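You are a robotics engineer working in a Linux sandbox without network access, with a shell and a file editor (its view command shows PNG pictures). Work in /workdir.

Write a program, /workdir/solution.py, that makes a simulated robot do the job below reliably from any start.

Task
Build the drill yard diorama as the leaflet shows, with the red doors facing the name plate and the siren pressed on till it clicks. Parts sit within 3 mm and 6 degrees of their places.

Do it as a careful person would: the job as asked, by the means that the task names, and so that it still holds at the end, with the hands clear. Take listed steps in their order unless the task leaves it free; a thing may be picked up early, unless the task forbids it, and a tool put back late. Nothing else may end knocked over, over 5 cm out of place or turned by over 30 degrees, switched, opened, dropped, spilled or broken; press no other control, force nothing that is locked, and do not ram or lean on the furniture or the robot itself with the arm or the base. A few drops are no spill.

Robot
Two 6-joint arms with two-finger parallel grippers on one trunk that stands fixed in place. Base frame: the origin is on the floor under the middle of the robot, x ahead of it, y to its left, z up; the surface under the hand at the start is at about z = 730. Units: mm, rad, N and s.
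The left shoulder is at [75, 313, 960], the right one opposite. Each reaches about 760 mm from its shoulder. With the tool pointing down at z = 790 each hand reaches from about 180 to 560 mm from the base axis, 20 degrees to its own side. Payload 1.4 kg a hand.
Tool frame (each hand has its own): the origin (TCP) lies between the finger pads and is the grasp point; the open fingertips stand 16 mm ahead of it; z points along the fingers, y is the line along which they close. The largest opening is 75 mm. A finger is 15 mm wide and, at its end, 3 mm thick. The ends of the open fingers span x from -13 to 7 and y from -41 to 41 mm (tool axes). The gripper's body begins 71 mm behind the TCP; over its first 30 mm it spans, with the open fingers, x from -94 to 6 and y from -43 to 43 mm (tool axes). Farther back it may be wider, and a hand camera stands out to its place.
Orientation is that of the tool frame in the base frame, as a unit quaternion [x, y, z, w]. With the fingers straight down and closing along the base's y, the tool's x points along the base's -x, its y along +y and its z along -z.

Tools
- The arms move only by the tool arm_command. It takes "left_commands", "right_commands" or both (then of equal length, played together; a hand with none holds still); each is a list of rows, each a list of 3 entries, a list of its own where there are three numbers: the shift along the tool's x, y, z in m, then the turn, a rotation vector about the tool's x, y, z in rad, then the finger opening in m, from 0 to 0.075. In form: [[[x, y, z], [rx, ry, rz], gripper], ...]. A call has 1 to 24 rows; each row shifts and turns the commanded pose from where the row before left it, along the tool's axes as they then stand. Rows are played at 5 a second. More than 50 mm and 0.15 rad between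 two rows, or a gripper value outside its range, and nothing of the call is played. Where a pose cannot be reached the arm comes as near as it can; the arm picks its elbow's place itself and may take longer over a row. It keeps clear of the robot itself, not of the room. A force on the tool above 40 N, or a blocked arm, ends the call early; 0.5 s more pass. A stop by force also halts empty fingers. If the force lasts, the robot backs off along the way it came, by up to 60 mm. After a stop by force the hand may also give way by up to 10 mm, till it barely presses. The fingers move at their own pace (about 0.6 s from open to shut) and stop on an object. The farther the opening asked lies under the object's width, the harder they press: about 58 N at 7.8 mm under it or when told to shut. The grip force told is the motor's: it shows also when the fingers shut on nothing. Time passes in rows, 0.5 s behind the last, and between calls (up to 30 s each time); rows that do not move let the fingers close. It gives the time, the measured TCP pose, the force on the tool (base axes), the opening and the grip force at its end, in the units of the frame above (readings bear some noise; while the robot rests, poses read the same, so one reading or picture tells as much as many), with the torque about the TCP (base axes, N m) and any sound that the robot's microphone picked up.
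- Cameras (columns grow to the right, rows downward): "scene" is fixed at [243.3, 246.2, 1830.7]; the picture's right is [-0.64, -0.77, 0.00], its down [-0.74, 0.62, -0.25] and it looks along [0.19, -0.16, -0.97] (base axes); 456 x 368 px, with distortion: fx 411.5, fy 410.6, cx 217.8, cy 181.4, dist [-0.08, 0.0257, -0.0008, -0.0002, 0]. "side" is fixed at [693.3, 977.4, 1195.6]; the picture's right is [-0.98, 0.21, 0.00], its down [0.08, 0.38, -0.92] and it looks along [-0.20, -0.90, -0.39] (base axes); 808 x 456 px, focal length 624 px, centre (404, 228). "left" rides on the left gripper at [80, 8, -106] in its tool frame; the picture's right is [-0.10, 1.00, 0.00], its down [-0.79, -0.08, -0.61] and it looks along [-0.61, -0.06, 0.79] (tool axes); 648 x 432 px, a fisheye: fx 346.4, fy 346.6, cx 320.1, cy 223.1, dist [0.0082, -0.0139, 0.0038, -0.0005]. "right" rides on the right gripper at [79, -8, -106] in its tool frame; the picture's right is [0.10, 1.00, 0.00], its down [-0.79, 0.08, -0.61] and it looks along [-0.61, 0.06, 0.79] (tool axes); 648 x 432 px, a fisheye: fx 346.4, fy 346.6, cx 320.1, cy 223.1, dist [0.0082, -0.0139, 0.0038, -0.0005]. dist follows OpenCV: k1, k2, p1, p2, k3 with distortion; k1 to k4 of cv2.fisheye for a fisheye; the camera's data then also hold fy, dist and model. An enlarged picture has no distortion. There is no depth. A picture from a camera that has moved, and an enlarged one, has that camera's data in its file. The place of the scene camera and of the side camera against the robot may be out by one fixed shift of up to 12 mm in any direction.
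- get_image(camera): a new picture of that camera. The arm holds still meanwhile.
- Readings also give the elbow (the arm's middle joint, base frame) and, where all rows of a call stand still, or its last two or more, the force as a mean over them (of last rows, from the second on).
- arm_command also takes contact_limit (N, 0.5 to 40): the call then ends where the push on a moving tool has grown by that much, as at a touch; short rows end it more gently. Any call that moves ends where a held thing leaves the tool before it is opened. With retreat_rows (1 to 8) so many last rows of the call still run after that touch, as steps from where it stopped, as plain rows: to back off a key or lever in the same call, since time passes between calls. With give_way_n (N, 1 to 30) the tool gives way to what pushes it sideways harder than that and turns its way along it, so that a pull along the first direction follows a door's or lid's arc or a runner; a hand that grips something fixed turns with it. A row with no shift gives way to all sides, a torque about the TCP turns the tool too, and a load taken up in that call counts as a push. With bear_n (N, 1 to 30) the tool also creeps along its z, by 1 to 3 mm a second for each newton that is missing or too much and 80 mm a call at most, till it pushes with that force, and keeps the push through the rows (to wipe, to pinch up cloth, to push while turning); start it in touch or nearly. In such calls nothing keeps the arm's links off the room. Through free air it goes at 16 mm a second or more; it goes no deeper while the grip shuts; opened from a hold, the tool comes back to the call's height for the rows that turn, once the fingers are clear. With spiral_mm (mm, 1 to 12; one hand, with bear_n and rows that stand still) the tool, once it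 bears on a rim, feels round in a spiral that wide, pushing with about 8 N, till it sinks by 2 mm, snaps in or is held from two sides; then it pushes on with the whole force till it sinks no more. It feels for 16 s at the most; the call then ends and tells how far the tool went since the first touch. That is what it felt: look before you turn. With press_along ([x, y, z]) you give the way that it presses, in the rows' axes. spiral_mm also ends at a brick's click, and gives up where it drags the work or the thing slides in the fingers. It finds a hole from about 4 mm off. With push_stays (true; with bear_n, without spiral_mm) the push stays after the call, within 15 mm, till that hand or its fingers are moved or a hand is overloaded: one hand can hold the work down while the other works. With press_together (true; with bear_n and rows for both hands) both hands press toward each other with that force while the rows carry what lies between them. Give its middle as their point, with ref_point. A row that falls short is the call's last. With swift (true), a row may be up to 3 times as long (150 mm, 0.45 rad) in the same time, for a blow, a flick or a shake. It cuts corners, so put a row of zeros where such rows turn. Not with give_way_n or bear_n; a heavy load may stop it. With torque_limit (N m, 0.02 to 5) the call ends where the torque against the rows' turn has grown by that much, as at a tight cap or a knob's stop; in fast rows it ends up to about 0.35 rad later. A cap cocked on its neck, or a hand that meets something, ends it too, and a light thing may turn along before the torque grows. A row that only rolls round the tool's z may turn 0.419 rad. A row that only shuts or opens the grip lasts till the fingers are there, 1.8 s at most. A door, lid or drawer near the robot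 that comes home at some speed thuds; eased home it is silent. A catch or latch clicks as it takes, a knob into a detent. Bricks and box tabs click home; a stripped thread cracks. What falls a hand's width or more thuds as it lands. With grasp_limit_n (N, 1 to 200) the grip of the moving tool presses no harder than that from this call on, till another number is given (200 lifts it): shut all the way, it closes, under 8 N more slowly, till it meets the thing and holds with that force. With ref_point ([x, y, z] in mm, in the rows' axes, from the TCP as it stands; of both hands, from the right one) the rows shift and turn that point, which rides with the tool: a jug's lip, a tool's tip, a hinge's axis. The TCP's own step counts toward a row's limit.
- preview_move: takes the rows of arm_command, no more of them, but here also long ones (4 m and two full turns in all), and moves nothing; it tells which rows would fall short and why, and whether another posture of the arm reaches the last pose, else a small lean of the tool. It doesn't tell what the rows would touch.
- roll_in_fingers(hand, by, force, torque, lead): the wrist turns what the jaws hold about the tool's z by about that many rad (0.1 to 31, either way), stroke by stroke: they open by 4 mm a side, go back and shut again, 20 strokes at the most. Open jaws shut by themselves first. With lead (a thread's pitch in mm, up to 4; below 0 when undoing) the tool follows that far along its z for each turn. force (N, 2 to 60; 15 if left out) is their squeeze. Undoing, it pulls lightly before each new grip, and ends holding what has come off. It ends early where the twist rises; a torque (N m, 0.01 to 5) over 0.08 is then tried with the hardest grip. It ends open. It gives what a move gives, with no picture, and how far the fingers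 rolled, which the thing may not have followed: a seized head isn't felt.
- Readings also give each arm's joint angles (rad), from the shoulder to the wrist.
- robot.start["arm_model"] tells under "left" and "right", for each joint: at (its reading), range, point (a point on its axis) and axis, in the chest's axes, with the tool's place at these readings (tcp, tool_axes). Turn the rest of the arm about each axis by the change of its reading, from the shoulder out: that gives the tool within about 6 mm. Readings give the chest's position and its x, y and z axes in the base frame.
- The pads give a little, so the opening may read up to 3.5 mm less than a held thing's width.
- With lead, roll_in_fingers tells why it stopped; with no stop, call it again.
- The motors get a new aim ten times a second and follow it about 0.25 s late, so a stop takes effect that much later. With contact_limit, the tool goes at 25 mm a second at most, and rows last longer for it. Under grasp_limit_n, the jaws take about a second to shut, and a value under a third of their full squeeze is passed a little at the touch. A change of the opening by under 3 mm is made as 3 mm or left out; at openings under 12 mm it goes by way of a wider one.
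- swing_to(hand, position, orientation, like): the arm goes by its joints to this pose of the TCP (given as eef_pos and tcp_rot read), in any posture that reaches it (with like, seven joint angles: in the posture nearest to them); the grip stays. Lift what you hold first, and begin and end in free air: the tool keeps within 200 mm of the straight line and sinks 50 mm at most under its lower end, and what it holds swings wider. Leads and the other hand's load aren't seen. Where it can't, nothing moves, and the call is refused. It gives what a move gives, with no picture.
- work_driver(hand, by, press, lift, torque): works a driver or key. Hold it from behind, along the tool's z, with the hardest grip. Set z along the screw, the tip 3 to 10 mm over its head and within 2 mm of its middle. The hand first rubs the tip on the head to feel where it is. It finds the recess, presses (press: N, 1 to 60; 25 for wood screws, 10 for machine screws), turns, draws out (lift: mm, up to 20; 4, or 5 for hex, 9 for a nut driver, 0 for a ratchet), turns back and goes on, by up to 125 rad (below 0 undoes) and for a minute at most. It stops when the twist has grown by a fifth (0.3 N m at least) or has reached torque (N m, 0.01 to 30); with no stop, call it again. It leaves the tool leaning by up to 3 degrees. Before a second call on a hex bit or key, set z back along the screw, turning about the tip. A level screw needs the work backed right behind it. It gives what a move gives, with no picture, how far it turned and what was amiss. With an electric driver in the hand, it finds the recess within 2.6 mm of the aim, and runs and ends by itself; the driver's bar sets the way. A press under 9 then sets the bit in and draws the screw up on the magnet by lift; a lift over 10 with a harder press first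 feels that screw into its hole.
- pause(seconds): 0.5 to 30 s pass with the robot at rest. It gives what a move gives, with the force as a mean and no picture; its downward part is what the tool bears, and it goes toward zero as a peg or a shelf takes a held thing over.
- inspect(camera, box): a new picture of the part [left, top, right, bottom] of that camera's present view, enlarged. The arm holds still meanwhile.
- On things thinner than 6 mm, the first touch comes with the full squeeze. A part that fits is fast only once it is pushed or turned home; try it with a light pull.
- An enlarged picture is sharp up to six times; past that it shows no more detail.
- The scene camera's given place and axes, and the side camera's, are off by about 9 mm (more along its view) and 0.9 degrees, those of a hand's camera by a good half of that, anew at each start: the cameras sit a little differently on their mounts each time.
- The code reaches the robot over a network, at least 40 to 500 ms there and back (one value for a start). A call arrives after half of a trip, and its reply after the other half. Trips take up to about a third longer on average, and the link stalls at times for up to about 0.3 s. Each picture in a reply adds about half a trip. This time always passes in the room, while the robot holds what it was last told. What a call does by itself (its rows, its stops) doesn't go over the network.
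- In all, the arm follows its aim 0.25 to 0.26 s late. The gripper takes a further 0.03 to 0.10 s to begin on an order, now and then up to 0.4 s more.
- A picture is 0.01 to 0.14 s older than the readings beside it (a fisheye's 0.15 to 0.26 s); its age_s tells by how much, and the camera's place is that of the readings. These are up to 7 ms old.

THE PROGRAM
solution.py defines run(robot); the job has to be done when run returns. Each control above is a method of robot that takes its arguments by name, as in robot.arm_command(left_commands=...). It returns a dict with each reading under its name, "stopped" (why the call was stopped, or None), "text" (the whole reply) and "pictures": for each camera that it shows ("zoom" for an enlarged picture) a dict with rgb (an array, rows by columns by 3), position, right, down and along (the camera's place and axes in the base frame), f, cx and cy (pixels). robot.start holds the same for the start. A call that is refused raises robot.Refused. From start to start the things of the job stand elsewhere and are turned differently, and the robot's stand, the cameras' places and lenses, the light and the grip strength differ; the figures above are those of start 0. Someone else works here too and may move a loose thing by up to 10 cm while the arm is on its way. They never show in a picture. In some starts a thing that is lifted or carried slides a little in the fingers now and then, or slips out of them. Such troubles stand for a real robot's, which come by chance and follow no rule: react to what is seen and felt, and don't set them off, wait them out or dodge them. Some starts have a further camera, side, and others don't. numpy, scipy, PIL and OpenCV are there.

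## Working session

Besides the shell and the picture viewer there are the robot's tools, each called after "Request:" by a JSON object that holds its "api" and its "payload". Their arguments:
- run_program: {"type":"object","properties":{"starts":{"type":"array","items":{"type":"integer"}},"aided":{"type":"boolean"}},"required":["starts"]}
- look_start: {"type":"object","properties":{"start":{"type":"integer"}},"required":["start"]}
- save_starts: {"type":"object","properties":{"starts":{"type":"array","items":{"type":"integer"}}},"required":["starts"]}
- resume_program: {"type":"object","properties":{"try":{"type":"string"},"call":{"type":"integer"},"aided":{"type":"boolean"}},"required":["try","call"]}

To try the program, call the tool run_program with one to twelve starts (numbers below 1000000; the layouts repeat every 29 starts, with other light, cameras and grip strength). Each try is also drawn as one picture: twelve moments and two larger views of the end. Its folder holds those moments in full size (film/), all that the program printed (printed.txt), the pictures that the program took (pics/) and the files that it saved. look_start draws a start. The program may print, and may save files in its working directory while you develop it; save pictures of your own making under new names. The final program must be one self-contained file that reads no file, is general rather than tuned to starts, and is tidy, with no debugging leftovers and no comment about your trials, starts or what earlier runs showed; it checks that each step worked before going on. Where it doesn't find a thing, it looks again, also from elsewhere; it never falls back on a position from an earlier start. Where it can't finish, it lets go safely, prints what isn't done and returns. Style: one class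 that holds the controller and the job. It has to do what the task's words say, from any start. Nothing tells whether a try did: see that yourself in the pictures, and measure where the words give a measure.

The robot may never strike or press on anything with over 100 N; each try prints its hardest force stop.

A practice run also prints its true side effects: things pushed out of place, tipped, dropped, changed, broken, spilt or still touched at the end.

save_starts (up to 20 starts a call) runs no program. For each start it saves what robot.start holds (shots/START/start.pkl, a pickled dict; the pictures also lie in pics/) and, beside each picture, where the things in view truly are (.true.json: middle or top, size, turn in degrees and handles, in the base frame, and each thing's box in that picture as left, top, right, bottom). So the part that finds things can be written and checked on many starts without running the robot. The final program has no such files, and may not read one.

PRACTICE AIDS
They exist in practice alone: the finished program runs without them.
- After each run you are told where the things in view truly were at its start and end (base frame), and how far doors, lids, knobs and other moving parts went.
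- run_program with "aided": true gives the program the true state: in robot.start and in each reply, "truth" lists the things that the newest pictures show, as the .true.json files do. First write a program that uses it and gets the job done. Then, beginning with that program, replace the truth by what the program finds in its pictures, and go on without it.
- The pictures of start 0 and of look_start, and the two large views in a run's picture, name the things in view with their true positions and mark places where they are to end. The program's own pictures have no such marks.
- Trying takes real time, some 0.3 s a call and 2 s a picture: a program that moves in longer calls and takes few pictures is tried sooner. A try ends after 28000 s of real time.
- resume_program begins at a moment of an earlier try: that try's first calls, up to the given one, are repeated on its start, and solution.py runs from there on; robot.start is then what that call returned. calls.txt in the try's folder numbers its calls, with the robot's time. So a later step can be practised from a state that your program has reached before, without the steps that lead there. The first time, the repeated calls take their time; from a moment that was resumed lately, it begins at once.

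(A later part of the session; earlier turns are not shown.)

```bash
cd /workdir; cat src/b_shapes.py src/c_vision.py
```

```text
# ---------------------------------------------------------------- shapes (mm)

BRICK, TILE, CREAM, DOOR = (146, 83, 62), (138, 73, 57), (218, 207, 190), (150, 46, 40)
PANE, SLATE, ROAD, PAVING = (57, 57, 54), (79, 81, 86), (100, 100, 101), (184, 177, 163)
WOOD, PINE, YELLOW, WHITE = (90, 63, 41), (178, 146, 98), (200, 165, 75), (225, 220, 205)
BLUE, RED, GREEN, BAND = (56, 88, 135), (180, 48, 43), (55, 82, 62), (175, 155, 135)
GREY, CLOTH, IRON, GLASS = (143, 143, 136), (95, 118, 99), (68, 69, 72), (220, 205, 152)
STONE, BRASS, PAPER, CARBON = (170, 160, 143), (150, 115, 45), (220, 210, 195), (52, 52, 52)
SCARLET = (220, 52, 45)


def solid(points, colour, top=None, hole=False):
    """A convex piece: its planes with their colours, and its edges with the normals beside them."""
    points = np.asarray(points, float)
    hull = ConvexHull(points)
    _, first, face = np.unique(hull.equations.round(4) + 0.0, axis=0, return_index=True, return_inverse=True)
    planes = hull.equations[first]
    edges = [(*np.intersect1d(hull.simplices[i], hull.simplices[j]), face[i], face[j])
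             for i, row in enumerate(hull.neighbors) for j in row if face[i] < face[j]]
    a, b, left, right = np.array(edges).T
    colours = np.where(planes[:, 2:3] * (-1 if hole else 1) > 0.99, top or colour, colour)
    return Bag(points=points, planes=planes, colours=colours, hole=hole, ends=(a, b),
               edges=np.stack([points[a], points[b], planes[left, :3], planes[right, :3]], 1))


def loft(levels, colour, centre=(0, 0), **more):
    """A piece with rectangular cross sections: (z, half length, half width) each."""
    return solid([(centre[0] + i * x, centre[1] + j * y, z)
                  for z, x, y in levels for i in (-1, 1) for j in (-1, 1)], colour, **more)


def box(xs, ys, zs, colour, **more):
    return solid(list(itertools.product(xs, ys, zs)), colour, **more)


def lathe(levels, colour, centre=(0, 0), sides=24, **more):
    """A round piece: (z, radius) each."""
    angles = np.arange(sides) * 2 * np.pi / sides
    return solid([(centre[0] + r * np.cos(a), centre[1] + r * np.sin(a), z)
                  for z, r in levels for a in angles], colour, **more)


def shape(pieces):
    """Pieces joined into one thing; those marked as holes are cut out of the others."""
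    counts = [len(p.planes) for p in pieces]
    points = np.vstack([p.points for p in pieces])
    edges = np.vstack([p.edges for p in pieces])
    hole = np.array([p.hole for p in pieces])
    return Bag(planes=np.vstack([p.planes for p in pieces]), colours=np.vstack([p.colours for p in pieces]),
               starts=np.cumsum([0] + counts[:-1]), owner=np.repeat(np.arange(len(pieces)), counts),
               hole=hole, edges=edges, sharp=(edges[:, 2] * edges[:, 3]).sum(1) < 0.88,
               hollow=np.repeat(hole, [len(p.edges) for p in pieces]),
               low=points.min(0), high=points.max(0), pieces=pieces)


# ---------------------------------------------------------------- pictures

def view_of(picture):
    """A picture with its camera; T is the camera's pose: right, down, along and place."""
    axes = np.array([picture["right"], picture["down"], picture["along"]], float).T
    return Bag(rgb=picture["rgb"], T=pose(Rotation.from_matrix(axes).as_matrix(), picture["position"]),
               f=np.array([picture["f"], picture.get("fy", picture["f"])]),
               c=np.array([picture["cx"], picture["cy"]]) - 0.5,
               model=picture.get("model"), dist=picture.get("dist"), blurred={}, cast=np.zeros(3))


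def bend(view, r):
    """How far from the picture's middle, in focal lengths, a ray of slope r lands."""
    k = view.dist
    if view.model == "fisheye":
        t = np.arctan(r)
        return t * (1 + t**2 * (k[0] + t**2 * (k[1] + t**2 * (k[2] + t**2 * k[3]))))
    if view.model == "radial":
        return r * (1 + k[0] * r**2 + k[1] * r**4)
    return r


def project(view, points):
    p = (np.asarray(points, float) - view.T[:3, 3]) @ view.T[:3, :3]
    slope = p[..., :2] / np.maximum(p[..., 2:], 1e-3)
    r = norm(slope)[..., None] + 1e-9
    return slope / r * bend(view, r) * view.f + view.c


def rays_through(view, pixels):
    flat = (np.asarray(pixels, float) - view.c) / view.f
    slopes = np.tan(np.linspace(0, 1.4, 400))
    r = np.interp(norm(flat), bend(view, slopes), slopes)[..., None]
    return unit(np.concatenate([unit(flat) * r, np.ones_like(r)], -1)) @ view.T[:3, :3].T


def inside(view, pixels, margin=0):
    size = np.array(view.rgb.shape[1::-1])
    return ((pixels >= margin) & (pixels <= size - 1 - margin)).all(-1)


def sample(view, pixels, step=1.0):
    """The picture's colours at a table of pixels, smoothed to suit their spacing."""
    level = int(round(2 * np.log2(max(step, 1))))
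    if level not in view.blurred:
        view.blurred[level] = cv2.GaussianBlur(view.rgb.astype(np.float32), (0, 0), 0.55 * 2 ** (level / 2))
    return cv2.remap(view.blurred[level], pixels.astype(np.float32), None, cv2.INTER_LINEAR,
                     borderMode=cv2.BORDER_REPLICATE)


def cast(things, eye, rays):
    """For rays from one point: how far each goes, the shaded colour it meets and that thing's number."""
    depth = np.full(len(rays), np.inf)
    colour = np.full((len(rays), 3), 140.0)
    which = np.full(len(rays), -1)
    for number, (form, T) in enumerate(things):
        origin, local = at(inv(T), eye), rays @ T[:3, :3] + 1e-9
        low, high = (form.low - origin) / local, (form.high - origin) / local
        enter, leave = np.minimum(low, high).max(1), np.maximum(low, high).min(1)
        near = np.flatnonzero((enter <= leave) & (leave > 0) & (enter < depth))
        if not len(near):
            continue
        slant = (form.planes[:, :3] @ local[near].T).astype(np.float32)
        reach = -(form.planes @ np.r_[origin, 1]).astype(np.float32)[:, None] / slant
        enter = np.maximum.reduceat(np.where(slant < 0, reach, -np.inf), form.starts)
        leave = np.minimum.reduceat(np.where(slant > 0, reach, np.inf), form.starts)
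        first = enter[~form.hole]
        for start, end in zip(enter[form.hole], leave[form.hole]):
            first = np.where((start < first + 0.05) & (first < end), end, first)
        first = np.where((first < leave[~form.hole]) & (first > 0), first, np.inf)
        piece, first = np.flatnonzero(~form.hole)[first.argmin(0)], first.min(0)
        hit = first < depth[near]
        own = (form.owner[:, None] == piece[hit]) | form.hole[form.owner, None]
        plane = ((reach[:, hit] == first[hit]) & own).argmax(0)
        up = form.planes[plane, :3] @ T[2, :3] * np.where(form.hole[form.owner[plane]], -1, 1)
        depth[near[hit]], which[near[hit]] = first[hit], number
        colour[near[hit]] = form.colours[plane] * (0.72 + 0.28 * up)[:, None]
    return depth, colour, which


def edge_points(view, things, others, step, most):
    """Points on the things' visible edges, with the colours expected across each."""
    eye = view.T[:3, 3]
    ends = []
    for form, T in things:
        facing = np.einsum("eij,ej->ei", form.edges[:, 2:], at(inv(T), eye) - form.edges[:, 0]) > 0
        shown = form.sharp & (facing.any(1) | form.hollow) | (facing[:, 0] != facing[:, 1]) & ~form.hollow
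        ends.append(at(T, form.edges[shown, :2].reshape(-1, 3)).reshape(-1, 2, 3))
    a, b = np.vstack(ends).transpose(1, 0, 2)
    length = norm(unit(a - eye) - unit(b - eye)) * view.f[0]
    total = np.cumsum(length)
    spacing = max(2 * step, total[-1] / (6 * most))
    marks = np.arange(0.5, total[-1] / spacing) * spacing
    edge = np.minimum(np.searchsorted(total, marks), len(a) - 1)
    points = b[edge] + (a - b)[edge] * ((total[edge] - marks) / length[edge])[:, None]
    keep = np.flatnonzero(inside(view, project(view, points), 3 * step))
    distance = norm(points[keep] - eye)
    for forms, give in ((things, 0.25), (others, 3)):
        shown = cast(forms, eye, unit(points[keep] - eye))[0] > distance - give
        keep, distance = keep[shown], distance[shown]
    length, keep = len(keep) * spacing, keep[np.linspace(0, len(keep) - 1, min(len(keep), most)).astype(int)]
    points, tangent = points[keep], unit(b - a)[edge[keep]]
    normal = unit(np.cross(points - eye, tangent))
    pitch = norm(points - eye) * step / view.f[0]
    across = points[:, None] + (normal * pitch[:, None])[:, None] * np.arange(-2.5, 3)[:, None]
    rays = unit(across.reshape(-1, 3) - eye)
    (depth, colours, _), (behind, background, _) = cast(things, eye, rays), cast(others, eye, rays)
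    colours = np.where((depth < behind + 3)[:, None], colours, background).reshape(-1, 6, 3)
    return Bag(points=points, tangent=tangent, normal=normal, pitch=pitch, colours=colours, length=length)


OPPONENT = np.array([[0.33, 0.33, 0.33], [2.7, -2.7, 0], [1.25, 1.25, -2.5]], np.float32).T


def edge_likeness(view, e, step, reach):
    """How well the picture matches each expected edge, for shifts of -reach to reach steps across it."""
    pixel = project(view, e.points)
    across = project(view, e.points + e.normal * e.pitch[:, None]) - pixel
    along = unit(project(view, e.points + e.tangent * 0.1) - pixel) * 1.5 * step
    line = pixel[:, None] + across[:, None] * np.arange(-reach - 3.5, reach + 4)[:, None]
    seen = sum(sample(view, line + along[:, None] * k, step) for k in (-1, 0, 1)) / 3
    window = np.lib.stride_tricks.sliding_window_view
    level = window(seen.mean(2), 8, 1).mean(2) + 12
    seen = window(np.diff(seen, axis=1) @ OPPONENT, 7, 1)
    steps = np.pad(np.diff(e.colours, axis=1) @ OPPONENT, ((0, 0), (2, 2), (0, 0)))
    wanted = 0.3 * steps[:, :-2] + 0.4 * steps[:, 1:-1] + 0.3 * steps[:, 2:]
    wanted = (wanted / (e.colours.mean((1, 2)) + 12)[:, None, None]).transpose(0, 2, 1)
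    strength = (wanted**2).sum((1, 2))
    match = np.einsum("nsck,nck->ns", seen, wanted) / level
    energy = np.einsum("nsck,nsck->ns", seen, seen) / level**2
    likeness = np.maximum(2 * match / (strength[:, None] + energy + 0.001), 0) ** 2
    return likeness * inside(view, line[:, 4:-3]), strength / (strength + 0.01)


DRAWS = np.random.default_rng(0).normal(size=(3000, 6)) * np.linspace(0, 1.4, 3000)[:, None] ** 0.3


def settle(likeness, weight, slopes, rest, pull, twist, width):
    """From a first twist on, draw the edges to the likeliest shifts nearby. Returns twist and information."""
    shifts = np.arange(likeness.shape[1]) - likeness.shape[1] // 2
    for width in np.geomspace(max(width, 1.0), 0.9, 7):
        near = likeness * np.exp(-0.5 * ((shifts - (slopes @ twist)[:, None]) / width) ** 2)
        mass = near.sum(1) + 1e-9
        goal = slopes @ twist + 1.5 * (near @ shifts / mass - slopes @ twist)
        trust = weight * near.max(1) ** 2 / (near.max(1) + 0.1)
        trust *= min(1, 60 / (trust.sum() + 1e-9)) / (0.45 * width) ** 2
        information = slopes.T @ (slopes * trust[:, None])
        twist = np.linalg.solve(information + pull, slopes.T @ (trust * goal) + pull @ rest)
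    return twist, information


def fit(view, things, others, pivot, prior, most=260):
    """Move the things as one, within the prior covariance, till their edges match the picture.

    Returns the motion, its twist about the pivot, the picture's information on that twist,
    how much edge is in view, the share of it that matches (0 to 1) and the length of that in pixels.
    """
    pull = np.linalg.inv(prior)
    motion, twist, doubt = np.eye(4), np.zeros(6), prior
    result = Bag(motion=motion, twist=twist, information=np.zeros((6, 6)), edges=0.0, match=0.0, support=0.0)
    scale = view.f[0] / np.mean([norm(T[:3, 3] - view.T[:3, 3]) for _, T in things])
    size = max(np.sort(form.high - form.low)[1] for form, _ in things) * scale
    finest = max(1.0, min(scale / 4, size / 30))
    step = finest
    for stage in range(3):
        moved = [(form, motion @ T) for form, T in things]
        centre = pivot + twist[:3]
        if stage == 0:
            lever = norm(things[0][1][:3, 3] - pivot) + size / scale / 2
            doubt_px = scale * np.sqrt(max(np.diag(prior)[:3]) + max(np.diag(prior)[3:]) * lever**2)
            step = np.clip(doubt_px / 5, finest, max(size / 22, finest))
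        else:
            step = max(finest, step / 2.2) if stage == 1 else finest
        e = edge_points(view, moved, others, step, most if stage else most * 2 // 3)
        if len(e.points) < 8:
            return result
        slopes = np.c_[e.normal, np.cross(e.points - centre, e.normal)] / e.pitch[:, None]
        sway = np.sqrt(np.einsum("ni,ij,nj->n", slopes, doubt, slopes))
        reach = int(np.clip(2.5 * sway.max(), 6, 45))
        likeness, weight = edge_likeness(view, e, step, reach)
        firsts, width = [np.zeros(6)], 2.0 if stage == 1 else 1.3
        if stage == 0 and sway.mean() > 1.2:
            width = np.clip(sway.mean() / 4, 1.2, 3)
            soft = cv2.GaussianBlur(likeness.astype(np.float32), (int(4 * width) | 1, 1), width * 0.8)
            soft = np.pad(soft * weight[:, None].astype(np.float32), ((0, 0), (1, 1)))
            draws = DRAWS @ np.linalg.cholesky(prior).T
            column = np.clip((slopes @ draws.T + reach + 1.5).astype(np.int32), 0, 2 * reach + 2)
            firsts = draws[np.argsort(-np.take_along_axis(soft, column, 1).sum(0))[:6]]
        best = None
        for first in firsts:
            change, information = settle(likeness, weight, slopes, -twist, pull, first, width)
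            column = np.clip(slopes @ change + reach, 0, 2 * reach)
            close = np.exp(-0.5 * ((np.arange(2 * reach + 1) - column[:, None]) / 1.2) ** 2)
            match = weight @ (likeness * close).max(1) / (weight.sum() + 1e-9)
            merit = match - 0.004 * (twist + change) @ pull @ (twist + change)
            if best is None or merit > best[0]:
                best = merit, match, change, information
        _, match, change, information = best
        motion = about(centre, change) @ motion
        twist = np.r_[at(motion, pivot) - pivot, turn_of(motion)]
        doubt = np.linalg.inv(information + pull)
    error, span = 0.12 + 0.2 / scale, np.ptp(e.points, axis=0).max()  # errors that all edges may share
    ray = unit(e.points.mean(0) - view.T[:3, 3])
    shared = spread(error, error / span / DEG)
    shared[:3, :3] += np.outer(ray, ray) * (2.5 * error * view.f[0] / scale / span) ** 2
    damping = np.linalg.inv(np.eye(6) + information @ shared)
    twist = np.linalg.solve(damping @ information + pull, damping @ (information + pull) @ twist)
    return Bag(motion=about(pivot, twist), twist=twist, information=damping @ information, edges=weight.sum(),
               match=match, support=max(match - 0.1, 0) * weight.mean() * e.length)


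def tints(rgb):
    """Brightness, red against green and yellow against blue, as logarithms."""
    return np.log(np.asarray(rgb, np.float32) + 8) @ np.array([[1 / 3, 1, 0.5], [1 / 3, -1, 0.5], [1 / 3, 0, -1]], np.float32)


TINT_SCALE = np.array([0.3, 0.14, 0.16], np.float32)


def seen_tints(view, points, grain):
    """The tints that a table of points shows, over spots of grain mm, freed of the camera's colour cast."""
    step = grain * view.f[0] / norm(points - view.T[:3, 3]).mean()
    return tints(sample(view, project(view, points), step)) - view.cast


def balance(view, things, plain):
    """Take the picture's colour cast from where it shows the thing with the number plain."""
    height, width = view.rgb.shape[:2]
    pixels = np.stack(np.meshgrid(np.linspace(5, width - 5, 28), np.linspace(5, height - 5, 24)), -1)
    _, colour, which = cast(things, view.T[:3, 3], rays_through(view, pixels).reshape(-1, 3))
    if (which == plain).sum() > 25:
        view.cast = np.median((tints(sample(view, pixels, 2)).reshape(-1, 3) - tints(colour))[which == plain], 0)


def agreement(view, sort, T, others, shade=0.25):
    """The share of a thing that is in plain view, and the share of that which has the right colours."""
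    eye = view.T[:3, 3]
    spots = at(T, sort.form.low + SPOTS * (sort.form.high - sort.form.low))
    rays = unit(spots - eye)
    depth, colour, which = cast([(sort.form, T)], eye, rays)
    own = which == 0
    shown = own & (cast(others, eye, rays)[0] > depth) & inside(view, project(view, spots))
    if shown.sum() < 12:
        return 0.0, 0.0
    wanted, seen = tints(colour[shown]), seen_tints(view, spots[None, shown], 1.5)[0]
    wanted[:, 0] += np.clip(np.median(seen[:, 0] - wanted[:, 0]), -shade, 0)  # it may lie in shade
    wanted[:, 1:] *= np.clip((seen * wanted)[:, 1:].sum() / ((wanted[:, 1:] ** 2).sum() + 1e-6), 1, 1.5)
    off = (seen - wanted) / np.hypot(TINT_SCALE, wanted * (0, 0.2, 0.2))
    return shown.sum() / own.sum(), np.exp(-(off**2).sum(1) / 8).mean()


SPOTS = np.random.default_rng(1).random((500, 3))


def level_grid(centre, half, cell):
    xs, ys = (np.arange(-(h // cell), h // cell + 1) * cell for h in np.ones(2) * half)
    return centre + np.stack([*np.meshgrid(xs, ys), np.zeros((len(ys), len(xs)))], -1)


def patches(view, sort, centre, half, known, count):
    """The likeliest places, on a level around the centre, where a sort's key colour shows outside known things."""
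    cell = np.clip(sort.radius / 25, 1.5, 5)
    grid, eye = level_grid(centre, half, cell), view.T[:3, 3]
    off = seen_tints(view, grid, 1.5)[..., None, :] - tints(np.multiply([sort.key, GREY, CLOTH], 0.95))
    sharp = norm(off / (0.3, 0.04, 0.04))
    coarse = grid[::3, ::3]
    free = cast(known, eye, unit(coarse.reshape(-1, 3) - eye))[2].reshape(coarse.shape[:2]) < 0
    free = cv2.resize(cv2.erode(free.astype(np.uint8), np.ones((3, 3))), grid.shape[1::-1])
    likeness = np.exp(-0.5 * norm(off[..., 0, :] / TINT_SCALE) ** 2) * (sharp.argmin(-1) == 0)
    likeness *= free * inside(view, project(view, grid))
    width = min(sort.radius, 1.5 * sort.form.high[0]) / cell
    heat = cv2.GaussianBlur(likeness.astype(np.float32), (0, 0), width / 2)
    peaks = np.argwhere((heat == cv2.dilate(heat, np.ones((int(width) | 1,) * 2))) & (heat > 0.008))
    return [grid[i, j] for i, j in sorted(peaks, key=lambda p: -heat[p[0], p[1]])[:count]]


def guesses(view, sort, rest, centre, half, ground, count=2):
    """The poses of a thing, lying in one way on the level of the centre, whose drawings best match the picture."""
    cell, eye = max(sort.radius / 16, 1.0), view.T[:3, 3]
    middle = at(rest, sort.middle)
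    grid = level_grid(centre + Z * middle[2], np.add(half, 1.2 * sort.radius), cell)
    seen = np.ascontiguousarray(seen_tints(view, grid, cell) / TINT_SCALE, np.float32)
    patch = level_grid(centre + Z * middle[2], 1.2 * sort.radius, cell / 2)
    size = (len(patch) + 1) // 2
    rays = unit(patch.reshape(-1, 3) - eye)
    behind = cast(ground, eye, rays)[1]
    period = 360 // len(sort.turns) if abs(rest[2, 2]) > 0.99 else 360
    found = []
    for yaw in np.arange(0, period, 15):
        T = shift(centre) @ spin(Z, yaw * DEG) @ shift(-middle[0], -middle[1], 0) @ rest
        _, colour, which = cast([(sort.form, T)], eye, rays)
        drawn = np.where(which[:, None] == 0, colour, behind).reshape(patch.shape).astype(np.float32)
        drawn = tints(cv2.GaussianBlur(drawn, (0, 0), 1.1)[::2, ::2]) / TINT_SCALE
        mask = cv2.dilate((which == 0).reshape(patch.shape[:2]).astype(np.uint8), np.ones((11, 11)))[::2, ::2]
        score = np.nan_to_num(cv2.matchTemplate(seen, drawn, cv2.TM_CCOEFF_NORMED, mask=mask), posinf=0)
        i, j = np.unravel_index(score.argmax(), score.shape)
        found.append((score[i, j], shift(grid[i + size // 2, j + size // 2] - centre - Z * middle[2]) @ T))
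    return sorted(found, key=lambda guess: -guess[0])[:count]


def mosaic(whole, parts):
    """Enlarged pictures of one camera, joined into a single one."""
    f = parts[0].f
    corners = np.array([(corner - p.c) / p.f * f for p in parts for corner in (np.zeros(2), p.rgb.shape[1::-1])])
    size = tuple(np.ptp(corners, axis=0).astype(int))
    view = Bag(T=whole.T, f=f, c=-corners.min(0), model=None, dist=None, blurred={}, cast=whole.cast)
    pixels = np.stack(np.meshgrid(*map(np.arange, size)), -1)
    view.rgb = sample(whole, project(whole, whole.T[:3, 3] + rays_through(view, pixels))).astype(np.uint8)
    for p in parts:
        warp = np.c_[np.diag(f / p.f), view.c - p.c * f / p.f]
        cv2.warpAffine(p.rgb, warp, size, view.rgb, borderMode=cv2.BORDER_TRANSPARENT)
    return view
```

```bash
cd /workdir; cat src/d_arm.py src/e_belief.py
```

```text
# ---------------------------------------------------------------- arms (mm, rad)

SIDES = {"left": 1, "right": -1}
AXES = np.array([Z, Y, Y, Y, X, Z])
UPPER_ARM, FOREARM, WRIST, HAND = 264, (245, 60), 74, np.array([-44, 0, -166.3])
LINKS = [np.eye(4), shift(20, 0, 0), shift(0, 0, UPPER_ARM) @ spin(Y, -np.pi / 2),
         shift(FOREARM[0], 0, FOREARM[1]) @ spin(Y, -np.pi / 2), shift(0, 0, -WRIST), np.eye(4)]
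LOW = np.array([-1.6, -1.3, 0.38, -1.536, -1.536, -2.059])
HIGH = np.array([1.6, 2.05, 2.9, 1.536, 1.536, 2.059])
STIFFNESS = np.array([80, 80, 80, 10, 10, 10]) * 1000.0  # N mm per rad
FRICTION = np.array([5, 23, 13, 10, 13, 13]) / 1000  # how far a joint trails its command
JERK = np.array([2.5, 3.5, 4.5, 2.5, 2.5, 2.5]) / 1000  # how exactly it stops
LIFT = np.eye(6)[1]  # the joint that lowers the tool


def shoulder(side):
    return np.array([60, 300 * side, 960.0])


def links(side, joints):
    """The frames of the six links and of the tool, for one posture or a stack of postures."""
    frames = [shift(shoulder(side))]
    for k, (link, axis) in enumerate(zip(LINKS, AXES)):
        frames.append(frames[-1] @ link @ spin(axis, joints[..., k]))
    return frames[1:] + [frames[-1] @ shift(HAND) @ DOWN]


def tool_at(side, joints):
    return links(side, joints)[-1]


def jacobian(side, joints, pivot):
    frames = np.stack(links(side, joints)[:6], -3)
    axes = np.einsum("...kij,kj->...ki", frames[..., :3, :3], AXES)
    shifts = np.cross(axes, pivot[..., None, :] - frames[..., :3, 3])
    return np.swapaxes(np.concatenate([shifts, axes], -1), -1, -2)


def joints_for(side, T):
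    """The posture for a pose of the tool, or for a stack of them; not a number where it is too far."""
    level = T @ DOWN
    wrist = at(level, -HAND) - shoulder(side)
    yaw = np.arctan2(wrist[..., 1], wrist[..., 0])
    M = spin(Z, -yaw) @ level
    pitch = np.arctan2(M[..., 0, 2], M[..., 2, 2])
    out = norm(wrist[..., :2]) - LINKS[1][0, 3] + WRIST * np.sin(pitch)
    up = wrist[..., 2] + WRIST * np.cos(pitch)
    fore = np.hypot(*FOREARM)
    cosine = (out**2 + up**2 - UPPER_ARM**2 - fore**2) / (2 * UPPER_ARM * fore)
    bent = np.arccos(np.where(abs(cosine) <= 1, cosine, np.nan))
    lean = np.arctan2(out, up) - np.arctan2(fore * np.sin(bent), UPPER_ARM + fore * cosine)
    elbow = bent + np.arctan2(FOREARM[1], FOREARM[0])
    return np.stack([yaw, lean, elbow, pitch - lean - elbow + np.pi, -np.arcsin(np.clip(M[..., 1, 2], -1, 1)),
                     np.arctan2(M[..., 1, 0], M[..., 1, 1])], -1)


def friction(side, joints):
    """The joints' friction; that of the lifting joint grows with the arm's reach."""
    reach = norm(links(side, joints)[4][..., :2, 3] - shoulder(side)[:2])
    return FRICTION * (1 + LIFT * (reach[..., None] / 400 - 1))


def strain(joints):
    """A cost that grows near the joints' ends and is infinite past them."""
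    room = np.nan_to_num(np.minimum(joints - LOW, HIGH - joints), nan=-1)
    return np.where(room.min(-1) > 0.035, (np.maximum(1 - room / 0.3, 0) ** 2).sum(-1), np.inf)


def hand_balls(inner, outer):
    """Balls (x, y, z, radius) in the tool's frame that cover the hand while its opening changes."""
    levels = np.array(FINGER)[::-1]
    balls = [(x, y, -72, 14) for x in (-5, -44, -83) for y in (-32, 0, 32)]
    balls += [(-44, 0, z, 33) for z in (-100, -133, -166)] + [(-80, 0, -98, 16), (88, 0, -117, 23)]
    balls += [(x, 0, -117, 11) for x in (0, 20, 40, 60)]
    for z in (16, 10, 2, -9, -20, -30, -40, -50, -60):
        back, near, far = (np.interp(z, levels[:, 0], column) for column in levels.T[1:])
        balls += [(x, side * y, z, 0) for x in np.linspace(FINGER_FRONT, back, 2 + int(-back / 22))
                  for y in (inner / 2 + near, outer / 2 + far) for side in (-1, 1)]
    return np.array(balls)


def arm_balls(side, joints, hand):
    """The middles of the balls that cover a whole arm, and their radii."""
    frames = links(side, joints)
    fore = [(x, 0, FOREARM[1], 38) for x in (65, 125, 185, 245)]
    parts = ((frames[2], np.array(fore)), (frames[3], np.array([(0, 0, -40, 38), (55, 0, -WRIST, 38)])), (frames[6], hand))
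    return (np.concatenate([at(T, balls[:, :3]) for T, balls in parts], -2),
            np.concatenate([balls[:, 3] for _, balls in parts]))


def gap_to(things, points, radii=0.0, most=40):
    """For each set of balls, the least gap to the blocks of the things (kind, pose), up to a most."""
    gap = np.full(len(points), float(most))
    if not len(points):
        return gap
    pad = np.max(radii) + most
    low, high = points.min(1) - pad, points.max(1) + pad
    for sort, T in things:
        for block in sort.blocks:
            middle, half = at(T, block.mean(0)), (block[1] - block[0]) / 2
            extent = abs(T[:3, :3]) @ half
            near = ((low < middle + extent) & (high > middle - extent)).all(1)
            beyond = abs((points[near] - middle) @ T[:3, :3]) - half
            a, b, c = np.moveaxis(beyond, -1, 0)
            outside = np.sqrt(np.maximum(a, 0) ** 2 + np.maximum(b, 0) ** 2 + np.maximum(c, 0) ** 2)
            distance = outside + np.minimum(np.maximum(np.maximum(a, b), c), 0)
            gap[near] = np.minimum(gap[near], (distance - radii).min(1))
    return gap


def pinched(motion):
    """Of a part's motion in the tool's frame, what shut fingers allow: two shifts and a swing."""
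    return about(PINCH, np.r_[at(motion, PINCH) - PINCH, turn_of(motion)] * (1, 0, 1, 0, 1, 0))


def opening_for(sort):
    return min(75, sort.width + 20)


def grasps_of(sort):
    """The tool's poses in a part's frame for holding it, and for taking it.

    A part that is out of reach otherwise is taken askew; it turns into the hold `settled` as the fingers shut.
    """
    if sort.grasps is None:
        lowest = min(z for _, z in sort.spots)
        spots = list(itertools.product(sort.sides, sort.spots, np.arange(-180, 180, 7.5)))
        places = np.array([spin(Z, side * DEG) @ shift(x, 0, z) for side, (x, z), _ in spots])
        leans = spin(Y, np.array([lean for *_, lean in spots]) * DEG) @ DOWN @ shift(-PINCH)
        x, z = np.array([spot for _, spot, _ in spots]).T

        def clear(tools, opening):
            balls = hand_balls(opening, opening)
            return gap_to([(sort, np.eye(4))], at(tools, balls[:, :3]), balls[:, 3]) > 3

        held = clear(places @ leans, sort.width + 12)
        places, leans, x, z = places[held], leans[held], x[held], z[held]
        takes, settled, extra = [], [], []
        for yaw, roll in itertools.product(*(np.unique(np.linspace(-most, most, 5)) for most in sort.slants)):
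            tools = places @ spin(Z, yaw * DEG) @ spin(X, roll * DEG) @ leans
            fits = np.flatnonzero(clear(tools, 75) & (z > lowest) if yaw or roll else np.ones(len(z)))
            takes, settled = takes + [tools[fits]], settled + [fits]
            extra += [3.5 * bool(yaw or roll) + (yaw**2 + roll**2) / 150] * len(fits)
        costs = (x / sort.form.high[0]) ** 2 + 1.5 * (z - lowest) / sort.form.high[2]
        costs += sort.round * 30 * np.maximum(abs((places @ leans)[:, 2, :3] @ GAZE) - 0.92, 0)  # seen end on, it hides its tilt
        sort.grasps = Bag(holds=places @ leans, costs=costs,
                          takes=np.vstack(takes), settled=np.concatenate(settled), extra=np.array(extra))
    return sort.grasps


def pushes_of(sort, T):
    """Ways for a fingertip to push a part: where it meets the part, its own way, and where the part then lies."""
    along, middle, gyration = T[:3, abs(T[2, :3]).argmin()], at(T, sort.middle), 0.7 * sort.radius
    pushes = []
    for yaw, share, length in itertools.product(range(0, 360, 30), (-0.7, 0, 0.7), (20, 40, 65)):
        way = at(spin(Z, yaw * DEG), unit(along * (1, 1, 0)))
        aside = np.cross(Z, way)
        behind = middle + aside * share * np.ptp(at(T, sort.corners) @ aside) / 2 - 100 * way
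        distance = cast([(sort.form, T)], behind, way[None])[0][0]
        if np.isfinite(distance):
            contact, motion = behind + distance * way, np.eye(4)
            for _ in range(8):
                lever = np.cross(Z, at(motion, contact) - at(motion, middle)) / gyration
                slide = np.linalg.solve(np.eye(3) + np.outer(lever, lever), way * length / 8)
                motion = about(at(motion, middle), np.r_[slide, Z * (lever @ slide) / gyration]) @ motion
            pushes.append(Bag(contact=contact, way=way, length=length, place=motion @ T))
    return pushes


# The tool's poses that have the tip of its shut fingers at the origin.
POINTERS = np.array([spin(Z, toward * DEG) @ spin(Y, lean * DEG) @ spin(Z, yaw * DEG) @ DOWN @ shift(0, 0, -15)
                     for lean in (0, 20, 35, 48) for toward in range(0, 360, 30 if lean else 360) for yaw in range(0, 360, 30)])


# ---------------------------------------------------------------- the job

JOINT_OFFSETS = np.array([0.8, 2, 2, 2.4, 0.8, 2.4]) * DEG  # how far a joint may lie from its reading
JOINT_PLAY = np.array([0.12, 0.12, 0.14, 0.16, 0.14, 0.25]) * DEG  # the part of that which changes with each move
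PARKED = {"left": (0.6, -0.36, 2.2, 1.3, 0, -0.8), "right": (-0.1, -0.36, 2.2, 1.3, 0, -0.8)}
CARRYING_GRIP, PRESSING_GRIP = 18, 58  # N; the hollow parts stand no hard grip
CLICKS = ("click", "snap")  # what the microphone makes of the siren's catch
SLIPS = [(drop, 0) for drop in (-5, 0, 6, 12, 18)] + [(0, swing) for swing in range(-90, 91, 12)]  # mm, degrees
HOVER = 4.5  # mm over the mouth of a seat
REGRASP = 6  # the cost of setting a part down on the way, against those of strain and of narrow gaps
WORKPLACE = (470, 270)  # half the length and width of the area around the board in which parts are sought


class Builder:
    """Builds the diorama with whichever arm suits each part.

    Arms, cameras and things are nodes, each with a pose in its parent's frame. One Kalman filter holds the
    doubt about them all, so every picture both places the things and corrects the arms' readings.
    """

    def __init__(self, robot):
        self.robot = robot
        self.nodes, self.doubt = [], np.zeros((0, 0))
        self.arms = [self.add_arm(name) for name in SIDES]
        self.scene = self.add_camera("scene", None, spread(12, 0.7))
        self.trunk = self.add_thing(TRUNK, known=True)
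        self.board = self.add_thing(BOARD)
        self.table, self.base = self.add_thing(TABLE, self.board), self.add_thing(BASE, self.board)
        self.leaflet = self.add_thing(LEAFLET)
        self.parts = [self.add_thing(sort)
                      for sort in (BUTT, SHELL, ROOF, STOREY, STOREY, STOREY, DECK, SIREN, POST, POST)]
        self.steps, self.tried, self.surveyed, self.reviewed = [], [], False, False
        for sort, below, site, depth, play in STEPS:
            self.steps.append(Bag(sort=sort, below=None if below is None else self.steps[below], site=shift(site),
                                  depth=depth, play=play, part=None))

    # ------------------------------------------------------------ what is where

    def add_node(self, doubt, parent=None, **traits):
        slot = slice(len(self.doubt), len(self.doubt) + len(doubt))
        self.doubt = block_diag(self.doubt, doubt)
        self.nodes.append(Bag(**{"T": np.eye(4), "side": 0, "sort": None, **traits}, slot=slot, parent=parent))
        return self.nodes[-1]

    def add_arm(self, name):
        arm = self.add_node(np.diag(np.r_[JOINT_OFFSETS, JOINT_PLAY] ** 2), name=name, side=SIDES[name],
                            errors=np.zeros(12), sag=np.zeros(6), drag=np.ones(6), opening=75.0, load=None, hold=None,
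                            attempts=0)
        self.read(arm, self.robot.start)
        arm.command = arm.joints
        arm.camera = self.add_camera(name, arm, spread(4.6, 0.4))
        return arm

    def add_camera(self, name, arm, doubt):
        lens = view_of(self.robot.start["pictures"][name])
        T = inv(tool_at(arm.side, arm.joints)) @ lens.T if arm else lens.T
        return self.add_node(doubt, arm, name=name, lens=lens, T=T)

    def add_thing(self, sort, parent=None, known=False):
        return self.add_node(spread(0.01, 0.001), parent, sort=sort, plain=sort, known=known,
                             faces=np.zeros((4, 3)), hints=[], sought=0, shoved=0, presses=0, absent=False, clicked=False, score=0.3)

    def posture(self, arm):
        return arm.joints + arm.errors[:6] + arm.errors[6:]

    def where(self, node):
        if node.side:
            return tool_at(node.side, self.posture(node))
        return self.where(node.parent) @ node.T if node.parent else node.T

    def move_node(self, node, T, doubt, parent=None):
        """Believe a thing to be at the pose T, with a doubt of its own given in the room's axes."""
        frame = self.where(parent) if parent else np.eye(4)
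        axes = np.kron(np.eye(2), frame[:3, :3])
        node.T, node.parent, node.known = inv(frame) @ T, parent, True
        self.doubt[node.slot], self.doubt[:, node.slot] = 0, 0
        self.doubt[node.slot, node.slot] = axes.T @ doubt @ axes

    def loosen(self, node, mm, degrees):
        self.doubt[node.slot, node.slot] += spread(mm, degrees)

    def slopes(self, node, pivot):
        """How a node's pose, as a twist about the pivot, depends on all the filter's unknowns."""
        slopes = self.slopes(node.parent, pivot) if node.parent else np.zeros((6, len(self.doubt)))
        if node.side:
            slopes[:, node.slot] = np.tile(jacobian(node.side, self.posture(node), pivot), 2)
        else:
            R = self.where(node.parent)[:3, :3] if node.parent else np.eye(3)
            slopes[:, node.slot] = np.block([[R, skew(self.where(node)[:3, 3] - pivot) @ R], [0 * R, R]])
        return slopes

    def correct(self, slopes, twist, information):
        """Take in a fit whose prior was the filter's own doubt."""
        gain = self.doubt @ slopes.T
        prior = slopes @ gain
        change = gain @ np.linalg.solve(prior, twist)
        self.doubt -= gain @ information @ np.linalg.inv(np.eye(6) + prior @ information) @ gain.T
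        self.doubt = (self.doubt + self.doubt.T) / 2
        for node in self.nodes:
            if node.side:
                node.errors += change[node.slot]
                continue
            step, axis = change[node.slot], node.T[:3, 2]
            if node.sort and node.sort.round:
                step[3:] -= axis * (axis @ step[3:])
            node.T = about(node.T[:3, 3], step) @ node.T

    def things(self, *without):
        return [node for node in self.nodes if node.sort and node.known and not any(node is n for n in without)]

    def obstacles(self, *without):
        return [(thing.sort, self.where(thing)) for thing in self.things(*without)]

    def scenery(self, camera, *without):
        """All that may show in a camera's picture, as forms with poses."""
        forms = [(sort.form, T) for sort, T in self.obstacles(*without)]
        arm = camera.parent
        return forms + [(fingers(round(arm.width)), self.where(arm))] if arm else forms
```

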